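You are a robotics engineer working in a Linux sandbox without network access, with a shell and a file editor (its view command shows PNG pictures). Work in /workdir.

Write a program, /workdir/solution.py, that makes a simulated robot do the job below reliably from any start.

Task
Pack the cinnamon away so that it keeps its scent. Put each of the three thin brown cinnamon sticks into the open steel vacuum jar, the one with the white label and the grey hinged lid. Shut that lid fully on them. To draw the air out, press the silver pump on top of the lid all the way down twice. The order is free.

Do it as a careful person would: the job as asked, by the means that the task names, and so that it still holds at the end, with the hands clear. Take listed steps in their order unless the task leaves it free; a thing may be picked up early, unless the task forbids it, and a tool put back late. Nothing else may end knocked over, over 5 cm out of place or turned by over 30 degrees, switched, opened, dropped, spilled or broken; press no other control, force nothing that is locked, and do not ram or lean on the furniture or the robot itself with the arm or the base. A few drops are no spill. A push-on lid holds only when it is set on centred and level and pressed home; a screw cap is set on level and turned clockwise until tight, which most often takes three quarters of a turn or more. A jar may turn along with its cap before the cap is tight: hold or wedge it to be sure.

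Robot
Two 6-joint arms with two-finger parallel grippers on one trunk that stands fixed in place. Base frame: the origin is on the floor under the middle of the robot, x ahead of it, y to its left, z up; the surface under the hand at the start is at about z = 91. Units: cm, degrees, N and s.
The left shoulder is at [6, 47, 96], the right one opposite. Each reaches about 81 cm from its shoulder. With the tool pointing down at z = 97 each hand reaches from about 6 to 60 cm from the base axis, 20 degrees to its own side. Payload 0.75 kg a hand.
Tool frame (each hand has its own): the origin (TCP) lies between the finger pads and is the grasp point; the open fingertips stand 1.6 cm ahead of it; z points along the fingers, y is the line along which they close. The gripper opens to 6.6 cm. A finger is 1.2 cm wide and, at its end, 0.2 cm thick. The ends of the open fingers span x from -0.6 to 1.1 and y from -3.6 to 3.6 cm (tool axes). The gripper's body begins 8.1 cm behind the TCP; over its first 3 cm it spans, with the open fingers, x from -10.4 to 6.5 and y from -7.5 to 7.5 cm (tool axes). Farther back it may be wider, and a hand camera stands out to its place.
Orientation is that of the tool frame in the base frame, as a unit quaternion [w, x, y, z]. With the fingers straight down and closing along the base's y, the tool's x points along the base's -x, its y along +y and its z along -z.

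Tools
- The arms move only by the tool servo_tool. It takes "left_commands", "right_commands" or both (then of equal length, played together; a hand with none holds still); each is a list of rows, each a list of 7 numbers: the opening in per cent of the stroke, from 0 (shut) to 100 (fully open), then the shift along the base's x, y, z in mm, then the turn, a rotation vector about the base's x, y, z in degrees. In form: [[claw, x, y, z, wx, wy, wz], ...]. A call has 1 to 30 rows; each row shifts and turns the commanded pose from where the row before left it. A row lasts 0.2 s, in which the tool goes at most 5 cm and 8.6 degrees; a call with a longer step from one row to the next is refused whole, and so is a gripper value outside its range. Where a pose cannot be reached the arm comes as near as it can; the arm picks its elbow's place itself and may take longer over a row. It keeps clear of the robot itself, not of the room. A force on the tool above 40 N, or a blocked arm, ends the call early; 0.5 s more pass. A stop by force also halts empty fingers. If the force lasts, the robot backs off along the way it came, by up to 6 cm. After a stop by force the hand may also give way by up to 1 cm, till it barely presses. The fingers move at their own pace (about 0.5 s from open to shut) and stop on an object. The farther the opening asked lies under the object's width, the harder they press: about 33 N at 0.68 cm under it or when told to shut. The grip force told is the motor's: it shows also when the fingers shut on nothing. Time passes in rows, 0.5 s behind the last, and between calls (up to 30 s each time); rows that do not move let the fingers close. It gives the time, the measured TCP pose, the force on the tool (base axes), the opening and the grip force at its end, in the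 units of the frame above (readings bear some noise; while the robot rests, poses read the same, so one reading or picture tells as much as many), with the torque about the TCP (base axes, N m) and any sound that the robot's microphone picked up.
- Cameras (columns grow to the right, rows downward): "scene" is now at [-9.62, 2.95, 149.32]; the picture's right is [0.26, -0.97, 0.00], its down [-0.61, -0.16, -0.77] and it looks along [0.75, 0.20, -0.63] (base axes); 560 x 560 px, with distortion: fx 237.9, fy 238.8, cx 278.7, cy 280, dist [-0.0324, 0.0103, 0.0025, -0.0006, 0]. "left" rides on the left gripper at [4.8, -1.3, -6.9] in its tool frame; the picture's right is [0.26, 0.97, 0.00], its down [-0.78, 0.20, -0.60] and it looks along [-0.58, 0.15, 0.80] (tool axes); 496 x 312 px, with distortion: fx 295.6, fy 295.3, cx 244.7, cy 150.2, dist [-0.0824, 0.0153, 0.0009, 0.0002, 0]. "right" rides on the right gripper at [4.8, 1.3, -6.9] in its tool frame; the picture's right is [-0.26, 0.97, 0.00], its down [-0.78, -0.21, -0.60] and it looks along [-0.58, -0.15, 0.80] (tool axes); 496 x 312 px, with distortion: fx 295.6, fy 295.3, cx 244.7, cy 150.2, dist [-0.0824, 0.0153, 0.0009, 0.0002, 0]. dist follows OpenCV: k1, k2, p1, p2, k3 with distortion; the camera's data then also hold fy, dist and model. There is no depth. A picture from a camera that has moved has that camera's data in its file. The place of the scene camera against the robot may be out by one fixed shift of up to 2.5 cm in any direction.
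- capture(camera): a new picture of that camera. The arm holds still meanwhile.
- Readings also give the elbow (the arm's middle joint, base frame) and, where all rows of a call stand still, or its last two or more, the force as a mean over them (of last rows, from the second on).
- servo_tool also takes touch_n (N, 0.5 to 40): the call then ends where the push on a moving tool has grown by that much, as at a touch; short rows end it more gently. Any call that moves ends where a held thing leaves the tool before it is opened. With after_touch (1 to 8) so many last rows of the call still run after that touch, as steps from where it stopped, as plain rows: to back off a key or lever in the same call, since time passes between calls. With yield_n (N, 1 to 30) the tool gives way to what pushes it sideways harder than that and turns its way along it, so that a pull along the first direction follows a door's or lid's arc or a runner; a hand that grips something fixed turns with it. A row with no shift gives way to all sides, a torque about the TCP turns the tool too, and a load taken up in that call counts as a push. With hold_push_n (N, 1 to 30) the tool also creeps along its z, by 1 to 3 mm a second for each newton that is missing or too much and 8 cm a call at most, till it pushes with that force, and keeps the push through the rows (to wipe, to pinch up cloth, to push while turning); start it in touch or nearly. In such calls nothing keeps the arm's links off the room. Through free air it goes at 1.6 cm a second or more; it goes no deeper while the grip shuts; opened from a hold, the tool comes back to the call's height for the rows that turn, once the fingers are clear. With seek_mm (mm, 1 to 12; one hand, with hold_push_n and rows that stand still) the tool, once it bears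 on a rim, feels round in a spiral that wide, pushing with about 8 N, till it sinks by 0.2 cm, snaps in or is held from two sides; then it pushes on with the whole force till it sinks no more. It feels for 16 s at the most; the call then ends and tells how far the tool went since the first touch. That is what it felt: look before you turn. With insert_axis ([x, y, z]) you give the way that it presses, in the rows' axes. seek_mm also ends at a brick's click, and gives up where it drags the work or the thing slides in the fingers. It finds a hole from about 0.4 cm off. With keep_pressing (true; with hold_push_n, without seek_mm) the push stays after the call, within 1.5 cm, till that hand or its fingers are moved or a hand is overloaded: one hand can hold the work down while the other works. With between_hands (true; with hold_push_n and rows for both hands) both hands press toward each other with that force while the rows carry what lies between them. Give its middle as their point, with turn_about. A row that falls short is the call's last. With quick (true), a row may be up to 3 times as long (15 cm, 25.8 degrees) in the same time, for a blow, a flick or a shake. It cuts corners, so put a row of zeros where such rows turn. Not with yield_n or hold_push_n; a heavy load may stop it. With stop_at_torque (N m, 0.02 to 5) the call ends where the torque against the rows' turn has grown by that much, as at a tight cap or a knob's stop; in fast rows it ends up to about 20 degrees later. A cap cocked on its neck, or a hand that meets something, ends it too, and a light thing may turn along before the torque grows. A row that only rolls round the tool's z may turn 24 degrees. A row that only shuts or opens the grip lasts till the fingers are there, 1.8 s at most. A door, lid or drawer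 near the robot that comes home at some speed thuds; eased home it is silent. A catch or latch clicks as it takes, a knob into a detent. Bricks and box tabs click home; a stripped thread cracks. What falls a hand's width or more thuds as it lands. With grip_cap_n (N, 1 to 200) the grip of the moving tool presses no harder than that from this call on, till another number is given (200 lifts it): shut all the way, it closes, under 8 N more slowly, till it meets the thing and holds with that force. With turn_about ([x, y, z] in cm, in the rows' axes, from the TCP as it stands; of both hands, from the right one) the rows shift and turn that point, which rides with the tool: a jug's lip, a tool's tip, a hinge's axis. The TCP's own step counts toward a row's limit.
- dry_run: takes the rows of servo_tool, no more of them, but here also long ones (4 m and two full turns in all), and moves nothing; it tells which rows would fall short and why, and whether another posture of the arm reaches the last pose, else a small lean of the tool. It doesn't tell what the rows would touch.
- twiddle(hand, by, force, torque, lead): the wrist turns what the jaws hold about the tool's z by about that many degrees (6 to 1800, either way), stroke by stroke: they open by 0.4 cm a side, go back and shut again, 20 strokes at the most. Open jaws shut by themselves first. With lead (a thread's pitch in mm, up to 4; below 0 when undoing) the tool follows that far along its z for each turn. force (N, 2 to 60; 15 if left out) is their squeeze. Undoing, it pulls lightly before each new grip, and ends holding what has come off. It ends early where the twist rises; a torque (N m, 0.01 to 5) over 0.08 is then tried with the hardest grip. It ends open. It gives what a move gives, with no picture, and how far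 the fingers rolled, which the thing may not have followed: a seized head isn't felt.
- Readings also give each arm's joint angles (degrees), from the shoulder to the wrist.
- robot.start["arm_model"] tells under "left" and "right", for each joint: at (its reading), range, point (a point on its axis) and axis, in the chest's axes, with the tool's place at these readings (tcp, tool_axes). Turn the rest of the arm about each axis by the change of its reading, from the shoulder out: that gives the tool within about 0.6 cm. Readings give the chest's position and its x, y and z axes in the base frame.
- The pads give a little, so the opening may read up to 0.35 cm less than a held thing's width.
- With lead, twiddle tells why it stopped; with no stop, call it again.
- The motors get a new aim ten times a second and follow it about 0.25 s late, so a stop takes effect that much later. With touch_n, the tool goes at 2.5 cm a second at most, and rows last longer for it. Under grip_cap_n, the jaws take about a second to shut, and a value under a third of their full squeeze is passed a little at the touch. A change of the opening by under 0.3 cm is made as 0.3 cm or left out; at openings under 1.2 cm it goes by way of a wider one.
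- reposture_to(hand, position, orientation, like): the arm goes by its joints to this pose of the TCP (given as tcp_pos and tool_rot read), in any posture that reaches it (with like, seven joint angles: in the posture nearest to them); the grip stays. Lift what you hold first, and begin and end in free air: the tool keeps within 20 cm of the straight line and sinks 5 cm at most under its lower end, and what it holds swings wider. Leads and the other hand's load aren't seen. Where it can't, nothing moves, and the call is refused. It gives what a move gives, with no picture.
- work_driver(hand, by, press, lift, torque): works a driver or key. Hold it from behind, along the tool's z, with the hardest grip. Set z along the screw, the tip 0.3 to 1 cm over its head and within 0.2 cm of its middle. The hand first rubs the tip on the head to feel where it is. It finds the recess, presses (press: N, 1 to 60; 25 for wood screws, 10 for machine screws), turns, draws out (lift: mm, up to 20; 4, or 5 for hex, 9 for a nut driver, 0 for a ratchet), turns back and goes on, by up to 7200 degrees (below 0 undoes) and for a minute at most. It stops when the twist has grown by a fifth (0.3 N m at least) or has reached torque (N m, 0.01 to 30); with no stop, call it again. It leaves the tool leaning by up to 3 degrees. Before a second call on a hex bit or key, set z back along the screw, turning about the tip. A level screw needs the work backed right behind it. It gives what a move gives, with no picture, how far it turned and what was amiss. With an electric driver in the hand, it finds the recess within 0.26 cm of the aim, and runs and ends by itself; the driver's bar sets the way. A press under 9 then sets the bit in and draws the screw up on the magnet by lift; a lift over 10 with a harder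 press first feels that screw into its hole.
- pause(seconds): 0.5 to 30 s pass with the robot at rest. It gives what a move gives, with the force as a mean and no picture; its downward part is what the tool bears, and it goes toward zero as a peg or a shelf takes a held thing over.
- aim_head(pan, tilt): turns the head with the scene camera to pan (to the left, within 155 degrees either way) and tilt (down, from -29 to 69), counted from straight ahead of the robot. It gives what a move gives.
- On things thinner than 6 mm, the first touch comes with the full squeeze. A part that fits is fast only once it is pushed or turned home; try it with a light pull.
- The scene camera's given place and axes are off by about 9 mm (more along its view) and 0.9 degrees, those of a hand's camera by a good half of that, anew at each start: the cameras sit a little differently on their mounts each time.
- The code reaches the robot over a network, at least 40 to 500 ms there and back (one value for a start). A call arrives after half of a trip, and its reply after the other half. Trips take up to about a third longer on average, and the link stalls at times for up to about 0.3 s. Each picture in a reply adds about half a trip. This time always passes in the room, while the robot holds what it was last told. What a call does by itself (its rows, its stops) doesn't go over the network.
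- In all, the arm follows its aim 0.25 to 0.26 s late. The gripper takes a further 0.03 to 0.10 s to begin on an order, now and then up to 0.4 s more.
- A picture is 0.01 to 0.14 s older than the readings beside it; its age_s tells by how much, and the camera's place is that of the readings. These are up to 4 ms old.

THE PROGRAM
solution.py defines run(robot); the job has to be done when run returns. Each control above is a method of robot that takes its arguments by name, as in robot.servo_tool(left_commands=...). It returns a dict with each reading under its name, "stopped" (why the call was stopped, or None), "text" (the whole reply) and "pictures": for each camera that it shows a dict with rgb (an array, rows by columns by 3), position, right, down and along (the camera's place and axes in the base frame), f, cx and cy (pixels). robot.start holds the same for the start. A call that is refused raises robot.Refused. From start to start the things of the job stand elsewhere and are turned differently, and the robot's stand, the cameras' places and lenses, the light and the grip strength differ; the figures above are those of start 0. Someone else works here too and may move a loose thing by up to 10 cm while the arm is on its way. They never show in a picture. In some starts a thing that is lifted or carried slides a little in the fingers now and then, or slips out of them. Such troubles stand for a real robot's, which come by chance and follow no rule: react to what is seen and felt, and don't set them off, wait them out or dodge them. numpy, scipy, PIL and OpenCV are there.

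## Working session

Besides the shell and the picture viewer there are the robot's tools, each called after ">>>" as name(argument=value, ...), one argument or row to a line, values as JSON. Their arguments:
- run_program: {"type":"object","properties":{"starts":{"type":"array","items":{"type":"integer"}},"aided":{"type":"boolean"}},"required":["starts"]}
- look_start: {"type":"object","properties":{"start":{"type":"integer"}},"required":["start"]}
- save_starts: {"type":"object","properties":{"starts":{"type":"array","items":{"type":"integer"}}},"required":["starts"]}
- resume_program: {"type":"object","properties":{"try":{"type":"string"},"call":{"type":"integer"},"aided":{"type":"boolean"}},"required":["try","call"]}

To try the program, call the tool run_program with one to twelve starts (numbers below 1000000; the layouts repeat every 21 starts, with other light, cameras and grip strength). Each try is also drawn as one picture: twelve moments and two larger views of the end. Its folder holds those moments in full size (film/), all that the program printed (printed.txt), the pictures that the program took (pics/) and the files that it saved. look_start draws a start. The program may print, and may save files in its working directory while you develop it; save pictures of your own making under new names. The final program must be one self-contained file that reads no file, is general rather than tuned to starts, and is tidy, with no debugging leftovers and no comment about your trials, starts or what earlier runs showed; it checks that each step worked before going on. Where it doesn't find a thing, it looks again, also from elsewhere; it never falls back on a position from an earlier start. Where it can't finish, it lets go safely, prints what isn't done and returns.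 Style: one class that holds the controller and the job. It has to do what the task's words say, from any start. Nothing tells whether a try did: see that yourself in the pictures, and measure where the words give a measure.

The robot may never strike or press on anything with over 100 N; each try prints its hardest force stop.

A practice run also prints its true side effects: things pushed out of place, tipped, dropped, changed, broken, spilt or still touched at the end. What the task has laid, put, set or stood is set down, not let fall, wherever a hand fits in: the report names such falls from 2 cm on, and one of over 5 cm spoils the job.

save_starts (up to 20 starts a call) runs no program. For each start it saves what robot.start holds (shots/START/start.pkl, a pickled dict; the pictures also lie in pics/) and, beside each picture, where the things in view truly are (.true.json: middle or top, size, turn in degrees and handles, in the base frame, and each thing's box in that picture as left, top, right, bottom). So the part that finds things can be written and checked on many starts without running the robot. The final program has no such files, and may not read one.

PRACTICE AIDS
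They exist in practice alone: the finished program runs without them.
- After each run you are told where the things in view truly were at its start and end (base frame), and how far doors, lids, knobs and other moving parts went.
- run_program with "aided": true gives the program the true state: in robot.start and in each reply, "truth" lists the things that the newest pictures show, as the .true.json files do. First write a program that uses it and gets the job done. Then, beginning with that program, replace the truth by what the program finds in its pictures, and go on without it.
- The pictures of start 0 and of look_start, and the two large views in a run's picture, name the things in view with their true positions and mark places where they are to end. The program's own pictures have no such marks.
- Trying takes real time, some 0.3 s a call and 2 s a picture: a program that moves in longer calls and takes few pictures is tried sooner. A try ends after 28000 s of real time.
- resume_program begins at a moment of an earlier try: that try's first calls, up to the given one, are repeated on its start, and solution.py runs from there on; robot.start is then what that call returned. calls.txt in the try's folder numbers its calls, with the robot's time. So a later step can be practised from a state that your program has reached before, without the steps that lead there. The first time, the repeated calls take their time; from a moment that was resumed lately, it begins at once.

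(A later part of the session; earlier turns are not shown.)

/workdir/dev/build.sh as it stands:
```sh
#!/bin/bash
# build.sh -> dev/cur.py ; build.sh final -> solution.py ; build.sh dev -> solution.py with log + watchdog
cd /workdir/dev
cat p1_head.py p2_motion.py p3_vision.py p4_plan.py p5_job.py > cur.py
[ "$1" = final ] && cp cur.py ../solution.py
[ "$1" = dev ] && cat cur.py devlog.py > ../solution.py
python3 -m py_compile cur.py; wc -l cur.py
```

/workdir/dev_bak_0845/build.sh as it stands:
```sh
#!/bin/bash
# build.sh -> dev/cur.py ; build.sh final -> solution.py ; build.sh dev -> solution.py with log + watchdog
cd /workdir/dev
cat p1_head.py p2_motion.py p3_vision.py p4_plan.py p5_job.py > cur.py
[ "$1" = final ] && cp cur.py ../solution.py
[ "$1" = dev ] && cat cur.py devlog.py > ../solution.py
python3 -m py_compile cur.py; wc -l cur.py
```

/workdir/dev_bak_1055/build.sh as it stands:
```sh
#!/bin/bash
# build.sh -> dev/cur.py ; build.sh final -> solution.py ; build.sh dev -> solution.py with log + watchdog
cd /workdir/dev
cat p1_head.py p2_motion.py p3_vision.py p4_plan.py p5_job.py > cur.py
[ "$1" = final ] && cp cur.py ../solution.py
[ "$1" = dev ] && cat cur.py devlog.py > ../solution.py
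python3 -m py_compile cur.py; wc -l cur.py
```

>>> run_program(
  starts=[210147,63022,945149,16320,1101,420241,6584,700005,202,95921,546015,3166],
)

```text
start 210147: the program ran to its end; ended at 259 s after 143 calls; force stops 0; side effects: none; picture: runs/017_start210147/film.png
truly, at the start (base frame, cm): cinnamon stick middle [46.1, 19.4, 91.4], turned -30.0 degrees; vacuum jar middle [37.1, 4.5, 97.5], turned -87.0 degrees; cinnamon stick middle [46.7, 34.4, 91.4], turned -54.0 degrees; cinnamon stick middle [42.7, -14.6, 91.4], turned -4.0 degrees; vacuum jar lid middle [46.2, 4.9, 109.6], turned to 110.0 degrees (shut 0.0, open 110.0); bread slice middle [38.3, -43.5, 92.9]; sponge middle [38.0, 40.0, 92.5]; bread board middle [38.5, -37.0, 91.6], turned 90.0 degrees; bread slice middle [38.3, -30.5, 92.9]; toaster browning dial middle [51.2, -43.0, 94.8], turned to 100.0 degrees (shut 0.0, open 250.0); toaster cancel button middle [51.5, -37.0, 94.8], slid to -0.0 (shut 0.0, open 0.2); toaster lever middle [62.1, -40.0, 103.6], slid to -0.0 (shut 0.0, open 7.6); toaster middle [65.2, -40.0, 100.5], turned -90.0 degrees; plate drawer middle [50.3, -46.1, 76.6], slid to 0.0 (shut 0.0, open 39.0)
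truly, at the end (base frame, cm): cinnamon stick middle [33.7, 5.0, 92.6], turned -44.0 degrees; vacuum jar middle [36.9, 4.4, 97.5], turned -87.0 degrees; cinnamon stick middle [35.9, 4.7, 91.9], turned -44.0 degrees; cinnamon stick middle [39.4, 2.3, 91.9], turned 165.0 degrees; vacuum jar lid middle [36.8, 4.4, 105.0], turned to -0.0 degrees (shut 0.0, open 110.0); vacuum jar pump middle [36.9, 4.4, 108.6], slid to -0.0 (shut 0.0, open 2.0); bread slice middle [38.3, -43.5, 92.9]; sponge middle [38.0, 40.0, 92.5]; bread board middle [38.5, -37.0, 91.6], turned 90.0 degrees; bread slice middle [38.3, -30.5, 92.9]; toaster browning dial middle [51.2, -43.0, 94.8], turned to 100.0 degrees (shut 0.0, open 250.0); toaster cancel button middle [51.5, -37.0, 94.8], slid to -0.0 (shut 0.0, open 0.2); toaster lever middle [62.1, -40.0, 103.6], slid to -0.0 (shut 0.0, open 7.6); toaster middle [65.2, -40.0, 100.5], turned -90.0 degrees; plate drawer middle [50.3, -46.1, 76.6], slid to 0.0 (shut 0.0, open 39.0)
truly, parts that move: vacuum jar lid turns from 0 (shut) to 110 (open) degrees: 110 at the start, -0 to 110 on the way, -0 at the end; toaster browning dial turns from 0 (shut) to 250 (open) degrees: 100 at the start, 100 to 100 on the way, 100 at the end; toaster cancel button slides from 0 (shut) to 2 (open) mm: -0 at the start, -0 to -0 on the way, -0 at the end; toaster lever slides from 0 (shut) to 76 (open) mm: -0 at the start, -0 to -0 on the way, -0 at the end; plate drawer slides from 0 (shut) to 390 (open) mm: 0 at the start, 0 to 0 on the way, 0 at the end; sandwich press switch turns from -7 (shut) to 7 (open) degrees: -7 at the start, -7 to -7 on the way, -7 at the end; dishwasher program dial turns from 0 (shut) to 240 (open) degrees: 0 at the start, 0 to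 0 on the way, 0 at the end; sandwich press plate turns from 0 (shut) to 100 (open) degrees: -0 at the start, -0 to -0 on the way, -0 at the end

start 63022: the program ran to its end; ended at 233 s after 144 calls; force stops 0; side effects: none; picture: runs/017_start63022/film.png
truly, at the start (base frame, cm): cinnamon stick middle [35.7, 15.6, 91.4], turned 12.0 degrees; vacuum jar middle [36.9, 0.2, 97.5], turned -53.0 degrees; cinnamon stick middle [45.2, 15.4, 91.4], turned 103.0 degrees; cinnamon stick middle [32.8, -17.5, 91.4], turned 91.0 degrees; vacuum jar lid middle [44.1, 5.7, 109.6], turned to 110.0 degrees (shut 0.0, open 110.0); bread slice middle [38.3, -43.5, 92.9]; sponge middle [38.0, 40.0, 92.5]; bread board middle [38.5, -37.0, 91.6], turned 90.0 degrees; bread slice middle [38.3, -30.5, 92.9]; toaster browning dial middle [51.2, -43.0, 94.8], turned to 100.0 degrees (shut 0.0, open 250.0); toaster cancel button middle [51.5, -37.0, 94.8], slid to -0.0 (shut 0.0, open 0.2); toaster lever middle [62.1, -40.0, 103.6], slid to -0.0 (shut 0.0, open 7.6); toaster middle [65.2, -40.0, 100.5], turned -90.0 degrees; plate drawer middle [50.3, -46.1, 76.6], slid to 0.0 (shut 0.0, open 39.0)
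truly, at the end (base frame, cm): vacuum jar middle [36.9, 0.2, 97.5], turned -53.0 degrees; cinnamon stick middle [37.6, -1.0, 92.6], turned -127.0 degrees; vacuum jar lid middle [36.8, 0.1, 105.0], turned to -0.0 degrees (shut 0.0, open 110.0); vacuum jar pump middle [36.9, 0.2, 108.6], slid to -0.0 (shut 0.0, open 2.0); bread slice middle [38.3, -43.5, 92.9]; sponge middle [38.0, 40.0, 92.5]; bread board middle [38.5, -37.0, 91.6], turned 90.0 degrees; bread slice middle [38.3, -30.5, 92.9]; toaster browning dial middle [51.2, -43.0, 94.8], turned to 100.0 degrees (shut 0.0, open 250.0); toaster cancel button middle [51.5, -37.0, 94.8], slid to -0.0 (shut 0.0, open 0.2); toaster lever middle [62.1, -40.0, 103.6], slid to -0.0 (shut 0.0, open 7.6); toaster middle [65.2, -40.0, 100.5], turned -90.0 degrees; plate drawer middle [50.3, -46.1, 76.6], slid to 0.0 (shut 0.0, open 39.0); air release button middle [38.1, -3.9, 106.3], slid to -0.0 (shut 0.0, open 0.3)
truly, parts that move: vacuum jar lid turns from 0 (shut) to 110 (open) degrees: 110 at the start, -0 to 110 on the way, -0 at the end; toaster browning dial turns from 0 (shut) to 250 (open) degrees: 100 at the start, 100 to 100 on the way, 100 at the end; toaster cancel button slides from 0 (shut) to 2 (open) mm: -0 at the start, -0 to -0 on the way, -0 at the end; toaster lever slides from 0 (shut) to 76 (open) mm: -0 at the start, -0 to -0 on the way, -0 at the end; plate drawer slides from 0 (shut) to 390 (open) mm: 0 at the start, 0 to 0 on the way, 0 at the end; sandwich press plate turns from 0 (shut) to 100 (open) degrees: -0 at the start, -0 to -0 on the way, -0 at the end; dishwasher program dial turns from 0 (shut) to 240 (open) degrees: 0 at the start, 0 to 0 on the way, 0 at the end; sandwich press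 switch turns from -7 (shut) to 7 (open) degrees: -7 at the start, -7 to -7 on the way, -7 at the end

start 945149: the program ran to its end; ended at 242 s after 143 calls; force stops 0; side effects: none; picture: runs/017_start945149/film.png
truly, at the start (base frame, cm): cinnamon stick middle [43.1, 13.0, 91.4], turned -110.0 degrees; vacuum jar middle [38.0, -7.3, 97.5], turned -65.0 degrees; cinnamon stick middle [32.8, 22.4, 91.4], turned 130.0 degrees; cinnamon stick middle [40.5, -19.1, 91.4], turned -68.0 degrees; vacuum jar lid middle [46.3, -3.5, 109.6], turned to 110.0 degrees (shut 0.0, open 110.0); bread slice middle [38.3, -43.5, 92.9]; sponge middle [38.0, 40.0, 92.5]; bread board middle [38.5, -37.0, 91.6], turned 90.0 degrees; bread slice middle [38.3, -30.5, 92.9]; toaster browning dial middle [51.2, -43.0, 94.8], turned to 100.0 degrees (shut 0.0, open 250.0); toaster cancel button middle [51.5, -37.0, 94.8], slid to -0.0 (shut 0.0, open 0.2); toaster lever middle [62.1, -40.0, 103.6], slid to -0.0 (shut 0.0, open 7.6); toaster middle [65.2, -40.0, 100.5], turned -90.0 degrees; plate drawer middle [50.3, -46.1, 76.6], slid to 0.0 (shut 0.0, open 39.0)
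truly, at the end (base frame, cm): cinnamon stick middle [36.0, -6.3, 92.6], turned -157.0 degrees; vacuum jar middle [38.0, -7.3, 97.5], turned -65.0 degrees; cinnamon stick middle [38.9, -7.3, 92.0], turned -155.0 degrees; vacuum jar lid middle [37.9, -7.4, 105.0], turned to -0.0 degrees (shut 0.0, open 110.0); vacuum jar pump middle [38.0, -7.3, 108.6], slid to -0.0 (shut 0.0, open 2.0); bread slice middle [38.3, -43.5, 92.9]; sponge middle [38.0, 40.0, 92.5]; bread board middle [38.5, -37.0, 91.6], turned 90.0 degrees; bread slice middle [38.3, -30.5, 92.9]; toaster browning dial middle [51.2, -43.0, 94.8], turned to 100.0 degrees (shut 0.0, open 250.0); toaster cancel button middle [51.5, -37.0, 94.8], slid to -0.0 (shut 0.0, open 0.2); toaster lever middle [62.1, -40.0, 103.6], slid to -0.0 (shut 0.0, open 7.6); air release button middle [38.3, -11.6, 106.3], slid to -0.0 (shut 0.0, open 0.3); toaster middle [65.2, -40.0, 100.5], turned -90.0 degrees; plate drawer middle [50.3, -46.1, 76.6], slid to 0.0 (shut 0.0, open 39.0)
truly, parts that move: vacuum jar lid turns from 0 (shut) to 110 (open) degrees: 110 at the start, -0 to 110 on the way, -0 at the end; toaster browning dial turns from 0 (shut) to 250 (open) degrees: 100 at the start, 100 to 100 on the way, 100 at the end; toaster cancel button slides from 0 (shut) to 2 (open) mm: -0 at the start, -0 to -0 on the way, -0 at the end; toaster lever slides from 0 (shut) to 76 (open) mm: -0 at the start, -0 to -0 on the way, -0 at the end; plate drawer slides from 0 (shut) to 390 (open) mm: 0 at the start, 0 to 0 on the way, 0 at the end; sandwich press plate turns from 0 (shut) to 100 (open) degrees: -0 at the start, -0 to -0 on the way, -0 at the end; dishwasher program dial turns from 0 (shut) to 240 (open) degrees: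 0 at the start, 0 to 0 on the way, 0 at the end; dishwasher start button slides from 0 (shut) to 2 (open) mm: -0 at the start, -0 to -0 on the way, -0 at the end

start 16320: the program ran to its end; ended at 253 s after 145 calls; force stops 0; side effects: none; picture: runs/017_start16320/film.png
truly, at the start (base frame, cm): cinnamon stick middle [38.7, 3.7, 91.4], turned -96.0 degrees; vacuum jar middle [36.5, -9.1, 97.5], turned -92.0 degrees; cinnamon stick middle [38.2, 12.9, 91.4], turned -82.0 degrees; cinnamon stick middle [44.8, -17.7, 91.4], turned 9.0 degrees; vacuum jar lid middle [45.6, -9.5, 109.6], turned to 110.0 degrees (shut 0.0, open 110.0); bread slice middle [38.3, -48.5, 92.9]; bread board middle [38.5, -42.0, 91.6], turned 90.0 degrees; bread slice middle [38.3, -35.5, 92.9]; sponge middle [38.0, 35.0, 92.5]; toaster browning dial middle [51.2, -48.0, 94.8], turned to 100.0 degrees (shut 0.0, open 250.0); toaster cancel button middle [51.5, -42.0, 94.8], slid to -0.0 (shut 0.0, open 0.2); toaster lever middle [62.1, -45.0, 103.6], slid to -0.0 (shut 0.0, open 7.6); toaster middle [65.2, -45.0, 100.5], turned -90.0 degrees; spray bottle middle [43.0, 84.0, 104.5], turned -150.0 degrees; bread bin lid middle [69.8, 61.0, 104.8], turned to -0.0 degrees (shut 0.0, open 98.0); plate drawer middle [50.3, -51.1, 76.6], slid to 0.0 (shut 0.0, open 39.0)
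truly, at the end (base frame, cm): cinnamon stick middle [34.0, -8.4, 92.6], turned -176.0 degrees; vacuum jar middle [36.5, -9.0, 97.5], turned -93.0 degrees; vacuum jar lid middle [36.4, -9.0, 105.0], turned to -0.0 degrees (shut 0.0, open 110.0); vacuum jar pump middle [36.5, -9.0, 108.6], slid to -0.0 (shut 0.0, open 2.0); bread slice middle [38.3, -48.5, 92.9]; bread board middle [38.5, -42.0, 91.6], turned 90.0 degrees; bread slice middle [38.3, -35.5, 92.9]; sponge middle [38.0, 35.0, 92.5]; toaster browning dial middle [51.2, -48.0, 94.8], turned to 100.0 degrees (shut 0.0, open 250.0); toaster cancel button middle [51.5, -42.0, 94.8], slid to -0.0 (shut 0.0, open 0.2); toaster lever middle [62.1, -45.0, 103.6], slid to -0.0 (shut 0.0, open 7.6); toaster middle [65.2, -45.0, 100.5], turned -90.0 degrees; spray bottle middle [43.0, 84.0, 104.5], turned -150.0 degrees; bread bin lid middle [69.8, 61.0, 104.8], turned to -0.0 degrees (shut 0.0, open 98.0); plate drawer middle [50.3, -51.1, 76.6], slid to 0.0 (shut 0.0, open 39.0)
truly, parts that move: vacuum jar lid turns from 0 (shut) to 110 (open) degrees: 110 at the start, -0 to 110 on the way, -0 at the end; toaster browning dial turns from 0 (shut) to 250 (open) degrees: 100 at the start, 100 to 100 on the way, 100 at the end; toaster cancel button slides from 0 (shut) to 2 (open) mm: -0 at the start, -0 to -0 on the way, -0 at the end; toaster lever slides from 0 (shut) to 76 (open) mm: -0 at the start, -0 to -0 on the way, -0 at the end; bread bin lid turns from 0 (shut) to 98 (open) degrees: -0 at the start, -0 to -0 on the way, -0 at the end; plate drawer slides from 0 (shut) to 390 (open) mm: 0 at the start, 0 to 0 on the way, 0 at the end; sandwich press plate turns from 0 (shut) to 100 (open) degrees: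 -0 at the start, -0 to -0 on the way, -0 at the end; dishwasher program dial turns from 0 (shut) to 240 (open) degrees: 0 at the start, 0 to 0 on the way, 0 at the end

start 1101: the program ran to its end; ended at 248 s after 146 calls; force stops 0; side effects: none; picture: runs/017_start1101/film.png
truly, at the start (base frame, cm): cinnamon stick middle [44.1, 13.7, 91.4], turned -119.0 degrees; vacuum jar middle [40.9, 0.6, 97.5], turned 63.0 degrees; cinnamon stick middle [46.0, 26.1, 91.4], turned -59.0 degrees; cinnamon stick middle [38.8, -15.4, 91.4], turned 94.0 degrees; vacuum jar lid middle [32.8, 4.7, 109.6], turned to 110.0 degrees (shut 0.0, open 110.0); vacuum jar pump middle [29.8, 6.2, 108.3], slid to -0.0 (shut 0.0, open 2.0); sponge middle [43.0, 45.0, 92.5]; bread slice middle [43.3, -38.5, 92.9]; bread board middle [43.5, -32.0, 91.6], turned 90.0 degrees; bread slice middle [43.3, -25.5, 92.9]; toaster browning dial middle [56.2, -38.0, 94.8], turned to 100.0 degrees (shut 0.0, open 250.0); air release button middle [33.0, 9.0, 110.5], slid to -0.0 (shut 0.0, open 0.3); toaster lever middle [67.1, -35.0, 103.6], slid to -0.0 (shut 0.0, open 7.6); chickpea pot middle [31.9, -84.0, 95.2], turned 0.0 degrees; dishwasher power button middle [37.2, 29.1, 77.1], slid to -0.0 (shut 0.0, open 0.2)
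truly, at the end (base frame, cm): cinnamon stick middle [41.4, -0.5, 92.0], turned -55.0 degrees; vacuum jar middle [41.0, 0.5, 97.5], turned 64.0 degrees; cinnamon stick middle [41.7, 1.5, 91.9], turned 123.0 degrees; cinnamon stick middle [42.6, -1.4, 91.9], turned 127.0 degrees; vacuum jar lid middle [41.1, 0.5, 105.0], turned to -0.0 degrees (shut 0.0, open 110.0); vacuum jar pump middle [41.0, 0.5, 108.6], slid to -0.0 (shut 0.0, open 2.0); sponge middle [43.0, 45.0, 92.5]; bread slice middle [43.3, -38.5, 92.9]; bread board middle [43.5, -32.0, 91.6], turned 90.0 degrees; bread slice middle [43.3, -25.5, 92.9]; toaster browning dial middle [56.2, -38.0, 94.8], turned to 100.0 degrees (shut 0.0, open 250.0); toaster cancel button middle [56.5, -32.0, 94.8], slid to -0.0 (shut 0.0, open 0.2); toaster lever middle [67.1, -35.0, 103.6], slid to -0.0 (shut 0.0, open 7.6); chickpea pot middle [31.9, -84.0, 95.2], turned 0.0 degrees
truly, parts that move: vacuum jar lid turns from 0 (shut) to 110 (open) degrees: 110 at the start, -0 to 110 on the way, -0 at the end; vacuum jar pump slides from 0 (shut) to 20 (open) mm: -0 at the start, -0 to 20 on the way, -0 at the end; toaster browning dial turns from 0 (shut) to 250 (open) degrees: 100 at the start, 100 to 100 on the way, 100 at the end; air release button slides from 0 (shut) to 3 (open) mm: -0 at the start, -0 to -0 on the way, -0 at the end; toaster lever slides from 0 (shut) to 76 (open) mm: -0 at the start, -0 to -0 on the way, -0 at the end; dishwasher power button slides from 0 (shut) to 2 (open) mm: -0 at the start, -0 to -0 on the way, -0 at the end; sandwich press plate turns from 0 (shut) to 100 (open) degrees: -0 at the start, -0 to -0 on the way, -0 at the end; dishwasher program dial turns from 0 (shut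) to 240 (open) degrees: 0 at the start, 0 to 0 on the way, 0 at the end

start 420241: the program ran to its end; ended at 233 s after 142 calls; force stops 0; side effects: none; picture: runs/017_start420241/film.png
truly, at the start (base frame, cm): cinnamon stick middle [39.3, 25.6, 91.4], turned 50.0 degrees; vacuum jar middle [36.0, 1.6, 97.5], turned -159.0 degrees; cinnamon stick middle [32.7, 20.0, 91.4], turned 174.0 degrees; cinnamon stick middle [47.2, -12.0, 91.4], turned -62.0 degrees; vacuum jar lid middle [39.3, -6.9, 109.6], turned to 110.0 degrees (shut 0.0, open 110.0); sponge middle [38.0, 45.0, 92.5]; bread slice middle [38.3, -38.5, 92.9]; bread board middle [38.5, -32.0, 91.6], turned 90.0 degrees; toaster browning dial middle [51.2, -38.0, 94.8], turned to 100.0 degrees (shut 0.0, open 250.0); bread slice middle [38.3, -25.5, 92.9]; toaster lever middle [62.1, -35.0, 103.6], slid to -0.0 (shut 0.0, open 7.6); toaster middle [65.2, -35.0, 100.5], turned -90.0 degrees; plate drawer middle [50.3, -41.1, 76.6], slid to 0.0 (shut 0.0, open 39.0); dishwasher program dial middle [31.3, 23.3, 77.7], turned to 0.0 degrees (shut 0.0, open 240.0)
truly, at the end (base frame, cm): cinnamon stick middle [34.2, -0.6, 91.9], turned 45.0 degrees; vacuum jar middle [35.9, 1.6, 97.5], turned -159.0 degrees; cinnamon stick middle [37.0, 0.6, 91.9], turned 71.0 degrees; vacuum jar lid middle [35.9, 1.7, 105.0], turned to -0.0 degrees (shut 0.0, open 110.0); vacuum jar pump middle [35.9, 1.6, 108.6], slid to -0.0 (shut 0.0, open 2.0); sponge middle [38.0, 45.0, 92.5]; bread slice middle [38.3, -38.5, 92.9]; bread board middle [38.5, -32.0, 91.6], turned 90.0 degrees; toaster browning dial middle [51.2, -38.0, 94.8], turned to 100.0 degrees (shut 0.0, open 250.0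); bread slice middle [38.3, -25.5, 92.9]; toaster lever middle [62.1, -35.0, 103.6], slid to -0.0 (shut 0.0, open 7.6); toaster middle [65.2, -35.0, 100.5], turned -90.0 degrees; plate drawer middle [50.3, -41.1, 76.6], slid to 0.0 (shut 0.0, open 39.0); dishwasher program dial middle [31.3, 23.3, 77.7], turned to 0.0 degrees (shut 0.0, open 240.0)
truly, parts that move: vacuum jar lid turns from 0 (shut) to 110 (open) degrees: 110 at the start, -0 to 110 on the way, -0 at the end; toaster browning dial turns from 0 (shut) to 250 (open) degrees: 100 at the start, 100 to 100 on the way, 100 at the end; toaster lever slides from 0 (shut) to 76 (open) mm: -0 at the start, -0 to -0 on the way, -0 at the end; plate drawer slides from 0 (shut) to 390 (open) mm: 0 at the start, 0 to 0 on the way, 0 at the end; dishwasher program dial turns from 0 (shut) to 240 (open) degrees: 0 at the start, 0 to 0 on the way, 0 at the end; sandwich press plate turns from 0 (shut) to 100 (open) degrees: -0 at the start, -0 to -0 on the way, -0 at the end; sandwich press switch turns from -7 (shut) to 7 (open) degrees: -7 at the start, -7 to -7 on the way, -7 at the end; dishwasher start button slides from 0 (shut) to 2 (open) mm: -0 at the start, -0 to -0 on the way, -0 at the end

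start 6584: the program ran to its end; ended at 266 s after 141 calls; force stops 0; side effects: none; picture: runs/017_start6584/film.png
truly, at the start (base frame, cm): cinnamon stick middle [45.0, 33.1, 91.4], turned -49.0 degrees; vacuum jar middle [38.5, 8.5, 97.5], turned -110.0 degrees; cinnamon stick middle [32.0, 32.6, 91.4], turned -179.0 degrees; cinnamon stick middle [43.2, -4.3, 91.4], turned 92.0 degrees; vacuum jar lid middle [47.1, 5.4, 109.6], turned to 110.0 degrees (shut 0.0, open 110.0); sponge middle [38.0, 45.0, 92.5]; bread slice middle [38.3, -38.5, 92.9]; bread board middle [38.5, -32.0, 91.6], turned 90.0 degrees; toaster browning dial middle [51.2, -38.0, 94.8], turned to 100.0 degrees (shut 0.0, open 250.0); bread slice middle [38.3, -25.5, 92.9]; toaster lever middle [62.1, -35.0, 103.6], slid to -0.0 (shut 0.0, open 7.6); toaster middle [65.2, -35.0, 100.5], turned -90.0 degrees; plate drawer middle [50.3, -41.1, 76.6], slid to 0.0 (shut 0.0, open 39.0); dishwasher program dial middle [31.3, 23.3, 77.7], turned to 0.0 degrees (shut 0.0, open 240.0)
truly, at the end (base frame, cm): cinnamon stick middle [36.3, 9.8, 91.9], turned 163.0 degrees; vacuum jar middle [38.5, 8.5, 97.5], turned -110.0 degrees; vacuum jar lid middle [38.4, 8.5, 105.0], turned to -0.0 degrees (shut 0.0, open 110.0); vacuum jar pump middle [38.5, 8.5, 108.6], slid to -0.0 (shut 0.0, open 2.0); sponge middle [38.0, 45.0, 92.5]; bread slice middle [38.3, -38.5, 92.9]; bread board middle [38.5, -32.0, 91.6], turned 90.0 degrees; toaster browning dial middle [51.2, -38.0, 94.8], turned to 100.0 degrees (shut 0.0, open 250.0); bread slice middle [38.3, -25.5, 92.9]; toaster lever middle [62.1, -35.0, 103.6], slid to -0.0 (shut 0.0, open 7.6); toaster middle [65.2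, -35.0, 100.5], turned -90.0 degrees; plate drawer middle [50.3, -41.1, 76.6], slid to 0.0 (shut 0.0, open 39.0)
truly, parts that move: vacuum jar lid turns from 0 (shut) to 110 (open) degrees: 110 at the start, -0 to 110 on the way, -0 at the end; toaster browning dial turns from 0 (shut) to 250 (open) degrees: 100 at the start, 100 to 100 on the way, 100 at the end; toaster lever slides from 0 (shut) to 76 (open) mm: -0 at the start, -0 to -0 on the way, -0 at the end; plate drawer slides from 0 (shut) to 390 (open) mm: 0 at the start, 0 to 0 on the way, 0 at the end; dishwasher program dial turns from 0 (shut) to 240 (open) degrees: 0 at the start, 0 to 0 on the way, 0 at the end; sandwich press plate turns from 0 (shut) to 100 (open) degrees: -0 at the start, -0 to -0 on the way, -0 at the end; sandwich press switch turns from -7 (shut) to 7 (open) degrees: -7 at the start, -7 to -7 on the way, -7 at the end; dishwasher start button slides from 0 (shut) to 2 (open) mm: -0 at the start, -0 to -0 on the way, -0 at the end

start 700005: the program ran to its end; ended at 236 s after 142 calls; force stops 0; side effects: none; picture: runs/017_start700005/film.png
truly, at the start (base frame, cm): cinnamon stick middle [42.4, 9.4, 91.4], turned 53.0 degrees; vacuum jar middle [37.1, -7.3, 97.5], turned -120.0 degrees; cinnamon stick middle [33.4, 27.9, 91.4], turned -102.0 degrees; vacuum jar lid middle [44.9, -11.9, 109.6], turned to 110.0 degrees (shut 0.0, open 110.0); bread slice middle [38.3, -43.5, 92.9]; sponge middle [38.0, 40.0, 92.5]; bread board middle [38.5, -37.0, 91.6], turned 90.0 degrees; bread slice middle [38.3, -30.5, 92.9]; toaster browning dial middle [51.2, -43.0, 94.8], turned to 100.0 degrees (shut 0.0, open 250.0); toaster cancel button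 middle [51.5, -37.0, 94.8], slid to -0.0 (shut 0.0, open 0.2); toaster lever middle [62.1, -40.0, 103.6], slid to -0.0 (shut 0.0, open 7.6); toaster middle [65.2, -40.0, 100.5], turned -90.0 degrees; plate drawer middle [50.3, -46.1, 76.6], slid to 0.0 (shut 0.0, open 39.0)
truly, at the end (base frame, cm): cinnamon stick middle [37.7, -7.8, 91.9], turned 17.0 degrees; vacuum jar middle [37.0, -7.2, 97.5], turned -121.0 degrees; cinnamon stick middle [36.2, -6.8, 92.0], turned 95.0 degrees; cinnamon stick middle [39.9, -5.6, 91.9], turned 32.0 degrees; vacuum jar lid middle [36.9, -7.2, 105.0], turned to -0.0 degrees (shut 0.0, open 110.0); vacuum jar pump middle [37.0, -7.2, 108.6], slid to -0.0 (shut 0.0, open 2.0); bread slice middle [38.3, -43.5, 92.9]; sponge middle [38.0, 40.0, 92.5]; bread board middle [38.5, -37.0, 91.6], turned 90.0 degrees; bread slice middle [38.3, -30.5, 92.9]; toaster browning dial middle [51.2, -43.0, 94.8], turned to 100.0 degrees (shut 0.0, open 250.0); toaster cancel button middle [51.5, -37.0, 94.8], slid to -0.0 (shut 0.0, open 0.2); toaster lever middle [62.1, -40.0, 103.6], slid to -0.0 (shut 0.0, open 7.6); air release button middle [33.7, -9.9, 106.3], slid to -0.0 (shut 0.0, open 0.3); toaster middle [65.2, -40.0, 100.5], turned -90.0 degrees; plate drawer middle [50.3, -46.1, 76.6], slid to 0.0 (shut 0.0, open 39.0)
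truly, parts that move: vacuum jar lid turns from 0 (shut) to 110 (open) degrees: 110 at the start, -0 to 110 on the way, -0 at the end; toaster browning dial turns from 0 (shut) to 250 (open) degrees: 100 at the start, 100 to 100 on the way, 100 at the end; toaster cancel button slides from 0 (shut) to 2 (open) mm: -0 at the start, -0 to -0 on the way, -0 at the end; toaster lever slides from 0 (shut) to 76 (open) mm: -0 at the start, -0 to -0 on the way, -0 at the end; plate drawer slides from 0 (shut) to 390 (open) mm: 0 at the start, 0 to 0 on the way, 0 at the end; sandwich press plate turns from 0 (shut) to 100 (open) degrees: -0 at the start, -0 to -0 on the way, -0 at the end; dishwasher program dial turns from 0 (shut) to 240 (open) degrees: 0 at the start, 0 to 0 on the way, 0 at the end; dishwasher start button slides from 0 (shut) to 2 (open) mm: -0 at the start, -0 to -0 on the way, -0 at the end

start 202: the program ran to its end; ended at 237 s after 136 calls; force stops 0; side effects: none; picture: runs/017_start202/film.png
truly, at the start (base frame, cm): cinnamon stick middle [31.6, 14.5, 91.4], turned 12.0 degrees; vacuum jar middle [41.3, -5.6, 97.5], turned -106.0 degrees; cinnamon stick middle [38.6, 5.6, 91.4], turned -51.0 degrees; cinnamon stick middle [33.3, -24.9, 91.4], turned -75.0 degrees; vacuum jar lid middle [50.1, -8.1, 109.6], turned to 110.0 degrees (shut 0.0, open 110.0); bread slice middle [38.3, -50.5, 92.9]; bread board middle [38.5, -57.0, 91.6], turned 90.0 degrees; bread slice middle [38.3, -63.5, 92.9]; spray bottle middle [43.0, 69.0, 104.5], turned -150.0 degrees; toaster cancel button middle [51.5, -57.0, 94.8], slid to -0.0 (shut 0.0, open 0.2); toaster browning dial middle [51.2, -63.0, 94.8], turned to 100.0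 degrees (shut 0.0, open 250.0); sponge middle [38.0, 20.0, 92.5]; toaster lever middle [62.1, -60.0, 103.6], slid to -0.0 (shut 0.0, open 7.6); soap pump head middle [59.9, 69.4, 108.0], slid to -0.0 (shut 0.0, open 1.6); toaster middle [65.2, -60.0, 100.5], turned -90.0 degrees; bread bin lid middle [69.8, 46.0, 104.8], turned to -0.0 degrees (shut 0.0, open 98.0)
truly, at the end (base frame, cm): vacuum jar middle [41.2, -5.5, 97.5], turned -106.0 degrees; cinnamon stick middle [43.7, -6.0, 92.7], turned -57.0 degrees; vacuum jar lid middle [41.1, -5.5, 105.0], turned to -0.0 degrees (shut 0.0, open 110.0); vacuum jar pump middle [41.2, -5.5, 108.6], slid to -0.0 (shut 0.0, open 2.0); bread slice middle [38.3, -50.5, 92.9]; bread board middle [38.5, -57.0, 91.6], turned 90.0 degrees; bread slice middle [38.3, -63.5, 92.9]; spray bottle middle [43.0, 69.0, 104.5], turned -150.0 degrees; toaster cancel button middle [51.5, -57.0, 94.8], slid to -0.0 (shut 0.0, open 0.2); toaster browning dial middle [51.2, -63.0, 94.8], turned to 100.0 degrees (shut 0.0, open 250.0); toaster lever middle [62.1, -60.0, 103.6], slid to -0.0 (shut 0.0, open 7.6); sponge middle [38.0, 20.0, 92.5]; soap pump head middle [59.9, 69.4, 108.0], slid to -0.0 (shut 0.0, open 1.6); toaster middle [65.2, -60.0, 100.5], turned -90.0 degrees; bread bin lid middle [69.8, 46.0, 104.8], turned to -0.0 degrees (shut 0.0, open 98.0); soap dispenser middle [62.0, 69.0, 98.1], turned -100.0 degrees
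truly, parts that move: vacuum jar lid turns from 0 (shut) to 110 (open) degrees: 110 at the start, -0 to 110 on the way, -0 at the end; toaster cancel button slides from 0 (shut) to 2 (open) mm: -0 at the start, -0 to -0 on the way, -0 at the end; toaster browning dial turns from 0 (shut) to 250 (open) degrees: 100 at the start, 100 to 100 on the way, 100 at the end; toaster lever slides from 0 (shut) to 76 (open) mm: -0 at the start, -0 to -0 on the way, -0 at the end; soap pump head slides from 0 (shut) to 16 (open) mm: -0 at the start, -0 to -0 on the way, -0 at the end; bread bin lid turns from 0 (shut) to 98 (open) degrees: -0 at the start, -0 to -0 on the way, -0 at the end; sandwich press plate turns from 0 (shut) to 100 (open) degrees: -0 at the start, -0 to -0 on the way, -0 at the end; dishwasher program dial turns from 0 (shut) to 240 (open) degrees: 0 at the start, 0 to 0 on the way, 0 at the end

start 95921: the program ran to its end; ended at 310 s after 150 calls; force stops 1, the hardest at 46 N; side effects: none; picture: runs/017_start95921/film.png
truly, at the start (base frame, cm): cinnamon stick middle [39.3, 11.0, 91.4], turned 157.0 degrees; vacuum jar middle [39.0, -6.7, 97.5], turned -166.0 degrees; cinnamon stick middle [32.5, 18.5, 91.4], turned 31.0 degrees; cinnamon stick middle [42.5, -16.9, 91.4], turned -119.0 degrees; vacuum jar lid middle [41.2, -15.5, 109.6], turned to 110.0 degrees (shut 0.0, open 110.0); bread slice middle [38.3, -43.5, 92.9]; sponge middle [38.0, 40.0, 92.5]; bread board middle [38.5, -37.0, 91.6], turned 90.0 degrees; bread slice middle [38.3, -30.5, 92.9]; toaster browning dial middle [51.2, -43.0, 94.8], turned to 100.0 degrees (shut 0.0, open 250.0); toaster cancel button middle [51.5, -37.0, 94.8], slid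 to -0.0 (shut 0.0, open 0.2); toaster lever middle [62.1, -40.0, 103.6], slid to -0.0 (shut 0.0, open 7.6); toaster middle [65.2, -40.0, 100.5], turned -90.0 degrees; plate drawer middle [50.3, -46.1, 76.6], slid to 0.0 (shut 0.0, open 39.0)
truly, at the end (base frame, cm): cinnamon stick middle [37.8, -8.0, 92.4], turned -160.0 degrees; vacuum jar middle [39.0, -6.7, 97.5], turned -166.0 degrees; cinnamon stick middle [40.6, -5.4, 91.9], turned -159.0 degrees; vacuum jar lid middle [39.0, -6.5, 105.0], turned to -0.0 degrees (shut 0.0, open 110.0); vacuum jar pump middle [39.0, -6.7, 108.6], slid to -0.0 (shut 0.0, open 2.0); bread slice middle [38.3, -43.5, 92.9]; sponge middle [38.0, 40.0, 92.5]; bread board middle [38.5, -37.0, 91.6], turned 90.0 degrees; bread slice middle [38.3, -30.5, 92.9]; toaster browning dial middle [51.2, -43.1, 94.8], turned to 100.0 degrees (shut 0.0, open 250.0); toaster cancel button middle [51.5, -37.1, 94.8], slid to -0.0 (shut 0.0, open 0.2); toaster lever middle [62.1, -40.0, 103.6], slid to -0.0 (shut 0.0, open 7.6); toaster middle [65.2, -40.0, 100.5], turned -90.0 degrees; plate drawer middle [50.3, -46.1, 76.6], slid to 0.0 (shut 0.0, open 39.0)
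truly, parts that move: vacuum jar lid turns from 0 (shut) to 110 (open) degrees: 110 at the start, -0 to 110 on the way, -0 at the end; toaster browning dial turns from 0 (shut) to 250 (open) degrees: 100 at the start, 100 to 100 on the way, 100 at the end; toaster cancel button slides from 0 (shut) to 2 (open) mm: -0 at the start, -0 to -0 on the way, -0 at the end; toaster lever slides from 0 (shut) to 76 (open) mm: -0 at the start, -0 to -0 on the way, -0 at the end; plate drawer slides from 0 (shut) to 390 (open) mm: 0 at the start, 0 to 0 on the way, 0 at the end; sandwich press plate turns from 0 (shut) to 100 (open) degrees: -0 at the start, -0 to -0 on the way, -0 at the end; dishwasher program dial turns from 0 (shut) to 240 (open) degrees: 0 at the start, 0 to 0 on the way, 0 at the end; dishwasher start button slides from 0 (shut) to 2 (open) mm: -0 at the start, -0 to -0 on the way, -0 at the end
Setback: stopped in row 7 (right hand): the force on the tool passed its limit at 46 N (the readings are from after the stop); the commanded pose is now the measured one

start 546015: the program ran to its end; ended at 384 s after 228 calls; force stops 0; side effects: none; picture: runs/017_start546015/film.png
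truly, at the start (base frame, cm): cinnamon stick middle [42.5, 31.4, 91.4], turned -74.0 degrees; vacuum jar middle [44.6, 8.4, 97.5], turned -3.0 degrees; cinnamon stick middle [49.8, 23.1, 91.4], turned 154.0 degrees; cinnamon stick middle [38.0, -4.7, 91.4], turned -84.0 degrees; vacuum jar lid middle [45.1, 17.5, 109.6], turned to 110.0 degrees (shut 0.0, open 110.0); vacuum jar pump middle [45.3, 20.8, 108.3], slid to -0.0 (shut 0.0, open 2.0); bread slice middle [43.3, -43.5, 92.9]; sponge middle [43.0, 40.0, 92.5]; bread board middle [43.5, -37.0, 91.6], turned 90.0 degrees; bread slice middle [43.3, -30.5, 92.9]; toaster browning dial middle [56.2, -43.0, 94.8], turned to 100.0 degrees (shut 0.0, open 250.0); toaster cancel button middle [56.5, -37.0, 94.8], slid to -0.0 (shut 0.0, open 0.2); toaster lever middle [67.1, -40.0, 103.6], slid to -0.0 (shut 0.0, open 7.6); toaster middle [70.2, -40.0, 100.5], turned -90.0 degrees
truly, at the end (base frame, cm): vacuum jar middle [44.4, 8.3, 97.5], turned -2.0 degrees; cinnamon stick middle [44.6, 10.4, 92.0], turned 109.0 degrees; vacuum jar lid middle [44.4, 8.2, 105.0], turned to -0.0 degrees (shut 0.0, open 110.0); vacuum jar pump middle [44.4, 8.3, 108.6], slid to -0.0 (shut 0.0, open 2.0); bread slice middle [43.3, -43.5, 92.9]; sponge middle [43.0, 40.0, 92.5]; bread board middle [43.5, -37.0, 91.6], turned 90.0 degrees; bread slice middle [43.3, -30.5, 92.9]; toaster browning dial middle [56.2, -43.0, 94.8], turned to 100.0 degrees (shut 0.0, open 250.0); toaster cancel button middle [56.5, -37.0, 94.8], slid to -0.0 (shut 0.0, open 0.2); toaster lever middle [67.1, -40.0, 103.6], slid to -0.0 (shut 0.0, open 7.6); toaster middle [70.2, -40.0, 100.5], turned -90.0 degrees
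truly, parts that move: vacuum jar lid turns from 0 (shut) to 110 (open) degrees: 110 at the start, -0 to 110 on the way, -0 at the end; vacuum jar pump slides from 0 (shut) to 20 (open) mm: -0 at the start, -0 to 20 on the way, -0 at the end; toaster browning dial turns from 0 (shut) to 250 (open) degrees: 100 at the start, 100 to 100 on the way, 100 at the end; toaster cancel button slides from 0 (shut) to 2 (open) mm: -0 at the start, -0 to -0 on the way, -0 at the end; toaster lever slides from 0 (shut) to 76 (open) mm: -0 at the start, -0 to -0 on the way, -0 at the end; dishwasher program dial turns from 0 (shut) to 240 (open) degrees: 0 at the start, 0 to 0 on the way, 0 at the end; sandwich press switch turns from -7 (shut) to 7 (open) degrees: -7 at the start, -7 to -7 on the way, -7 at the end; sandwich press plate turns from 0 (shut) to 100 (open) degrees: -0 at the start, -0 to -0 on the way, -0 at the end
Setback: the left hand's camera doesn't find the jar
Setback: the left hand's camera doesn't find the jar

start 3166: the program ran to its end; ended at 216 s after 136 calls; force stops 0; side effects: none; picture: runs/017_start3166/film.png
truly, at the start (base frame, cm): cinnamon stick middle [45.2, 25.3, 91.4], turned 127.0 degrees; vacuum jar middle [37.8, 8.7, 97.5], turned -89.0 degrees; cinnamon stick middle [41.7, 35.7, 91.4], turned -128.0 degrees; cinnamon stick middle [37.6, -2.5, 91.4], turned -31.0 degrees; vacuum jar lid middle [46.9, 8.8, 109.6], turned to 110.0 degrees (shut 0.0, open 110.0); sponge middle [38.0, 45.0, 92.5]; bread slice middle [38.3, -38.5, 92.9]; bread board middle [38.5, -32.0, 91.6], turned 90.0 degrees; toaster browning dial middle [51.2, -38.0, 94.8], turned to 100.0 degrees (shut 0.0, open 250.0); bread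 slice middle [38.3, -25.5, 92.9]; toaster cancel button middle [51.5, -32.0, 94.8], slid to -0.0 (shut 0.0, open 0.2); toaster lever middle [62.1, -35.0, 103.6], slid to -0.0 (shut 0.0, open 7.6); toaster middle [65.2, -35.0, 100.5], turned -90.0 degrees; plate drawer middle [50.3, -41.1, 76.6], slid to 0.0 (shut 0.0, open 39.0); dishwasher program dial middle [31.3, 23.3, 77.7], turned to 0.0 degrees (shut 0.0, open 240.0)
truly, at the end (base frame, cm): cinnamon stick middle [39.1, 11.4, 92.6], turned -42.0 degrees; vacuum jar middle [37.8, 8.7, 97.5], turned -89.0 degrees; cinnamon stick middle [38.1, 8.4, 91.9], turned -42.0 degrees; cinnamon stick middle [36.1, 7.9, 92.6], turned 139.0 degrees; vacuum jar lid middle [37.7, 8.7, 105.0], turned to -0.0 degrees (shut 0.0, open 110.0); vacuum jar pump middle [37.8, 8.7, 108.6], slid to -0.0 (shut 0.0, open 2.0); sponge middle [38.0, 45.0, 92.5]; bread slice middle [38.3, -38.5, 92.9]; bread board middle [38.5, -32.0, 91.6], turned 90.0 degrees; toaster browning dial middle [51.2, -38.0, 94.8], turned to 100.0 degrees (shut 0.0, open 250.0); bread slice middle [38.3, -25.5, 92.9]; toaster cancel button middle [51.5, -32.0, 94.8], slid to -0.0 (shut 0.0, open 0.2); toaster lever middle [62.1, -35.0, 103.6], slid to -0.0 (shut 0.0, open 7.6); toaster middle [65.2, -35.0, 100.5], turned -90.0 degrees; air release button middle [36.3, 4.7, 106.3], slid to -0.0 (shut 0.0, open 0.3); plate drawer middle [50.3, -41.1, 76.6], slid to 0.0 (shut 0.0, open 39.0)
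truly, parts that move: vacuum jar lid turns from 0 (shut) to 110 (open) degrees: 110 at the start, -0 to 110 on the way, -0 at the end; toaster browning dial turns from 0 (shut) to 250 (open) degrees: 100 at the start, 100 to 100 on the way, 100 at the end; toaster cancel button slides from 0 (shut) to 2 (open) mm: -0 at the start, -0 to -0 on the way, -0 at the end; toaster lever slides from 0 (shut) to 76 (open) mm: -0 at the start, -0 to -0 on the way, -0 at the end; plate drawer slides from 0 (shut) to 390 (open) mm: 0 at the start, 0 to 0 on the way, 0 at the end; dishwasher program dial turns from 0 (shut) to 240 (open) degrees: 0 at the start, 0 to 0 on the way, 0 at the end; sandwich press switch turns from -7 (shut) to 7 (open) degrees: -7 at the start, -7 to -7 on the way, -7 at the end; sandwich press plate turns from 0 (shut) to 100 (open) degrees: -0 at the start, -0 to -0 on the way, -0 at the end
```

```bash
cd /workdir; cp solution.py sol_run017.py; grep -n -i "stop" runs/017_start95921/calls.txt | head; head -c 600 runs/017_start95921/calls.txt; ls runs/017_start95921/pics | grep png | tr '\n' ' '; echo; ls runs/017_start546015/pics | grep png | tr '\n' ' '; ls runs/017_start95921/film
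```

```text
1 0.2 s capture
2 7.3 s servo_tool
3 7.7 s capture
4 8.4 s capture
5 9.4 s capture
6 16.0 s servo_tool
7 16.4 s capture
8 17.5 s capture
9 22.6 s servo_tool
10 23.1 s capture
11 26.4 s servo_tool
12 26.8 s capture
13 30.4 s servo_tool
14 30.9 s capture
15 31.6 s capture
16 32.6 s capture
17 36.3 s servo_tool
18 36.7 s capture
19 37.7 s capture
20 41.9 s servo_tool
21 42.4 s capture
22 48.5 s servo_tool
23 52.2 s servo_tool
24 52.6 s capture
25 54.4 s servo_tool
26 54.8 s capture
27 56.0 s capture
28 58.1 s servo_tool
29 59.2 s servo_tool
30 61.1 s servo_tool
31 62.3 s servo_tool
32 63.6 s serv000_left.png 000_right.png 000_scene.png 001_scene.png 004_left.png 005_scene.png 006_left.png 009_scene.png 010_left.png 013_scene.png 015_scene.png 017_right.png 018_scene.png 019_right.png 021_scene.png 022_right.png 025_scene.png 029_scene.png 031_scene.png 032_left.png 045_scene.png 047_scene.png 048_left.png 052_scene.png 058_scene.png 062_scene.png 064_scene.png 065_left.png 080_scene.png 081_left.png 084_scene.png 091_scene.png 095_scene.png 097_scene.png 101_scene.png 104_scene.png 106_scene.png 108_scene.png 109_right.png 122_scene.png 123_right.png 126_scene.png 132_scene.png 133_scene.png 136_scene.png 138_scene.png 140_scene.png 151_scene.png 152_scene.png 155_scene.png 157_scene.png 159_scene.png 164_scene.png 170_scene.png 
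000_left.png 000_right.png 000_scene.png 001_scene.png 004_scene.png 006_left.png 008_scene.png 010_scene.png 012_scene.png 014_left.png 017_scene.png 019_scene.png 021_left.png 024_scene.png 026_scene.png 028_scene.png 030_left.png 033_scene.png 035_scene.png 037_scene.png 039_left.png 041_scene.png 043_scene.png 045_scene.png 047_left.png 050_scene.png 052_scene.png 054_scene.png 056_left.png 058_scene.png 060_scene.png 062_scene.png 064_left.png 066_scene.png 068_scene.png 070_scene.png 072_left.png 074_scene.png 076_scene.png 078_scene.png 080_left.png 082_scene.png 084_scene.png 086_scene.png 088_left.png 090_scene.png 092_scene.png 094_scene.png 096_left.png 097_scene.png 098_left.png 100_scene.png 101_left.png 103_scene.png 105_right.png 106_scene.png 107_right.png 109_scene.png 110_right.png 112_scene.png 116_scene.png 118_scene.png 120_scene.png 121_left.png 135_scene.png 136_left.png 140_scene.png 145_scene.png 148_scene.png 150_scene.png 151_right.png 164_scene.png 165_right.png 168_scene.png 173_scene.png 176_scene.png 178_scene.png 180_scene.png 181_left.png 193_scene.png 194_left.png 197_scene.png 202_scene.png 203_scene.png 206_scene.png 208_scene.png 210_scene.png 221_scene.png 222_scene.png 225_scene.png 227_scene.png 229_scene.png 233_scene.png 239_scene.png 00_0s.png
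01_23s.png
02_53s.png
03_76s.png
04_103s.png
05_140s.png
06_186s.png
07_233s.png
08_246s.png
09_274s.png
10_287s.png
11_310s.png
```

```bash
cd /workdir; dev/build.sh dev; python3 - <<'EOF'
import cv2,numpy as np
d='runs/017_start546015/pics/'
T=[cv2.resize(cv2.imread(d+n+'_left.png'),None,fx=.85,fy=.85) for n in ('006','014','030','047','088','096')]
cv2.imwrite('dev/m.png',np.vstack([np.hstack(T[:3]),np.hstack(T[3:])]))
d='runs/017_start95921/pics/'
T=[cv2.resize(cv2.imread(d+n+'_scene.png')[170:400,200:560],None,fx=1.2,fy=1.2) for n in ('091','095','097','101','104','106')]
cv2.imwrite('dev/m2.png',np.vstack([np.hstack(T[:3]),np.hstack(T[3:])]))
EOF
```

```text
1379 cur.py
```

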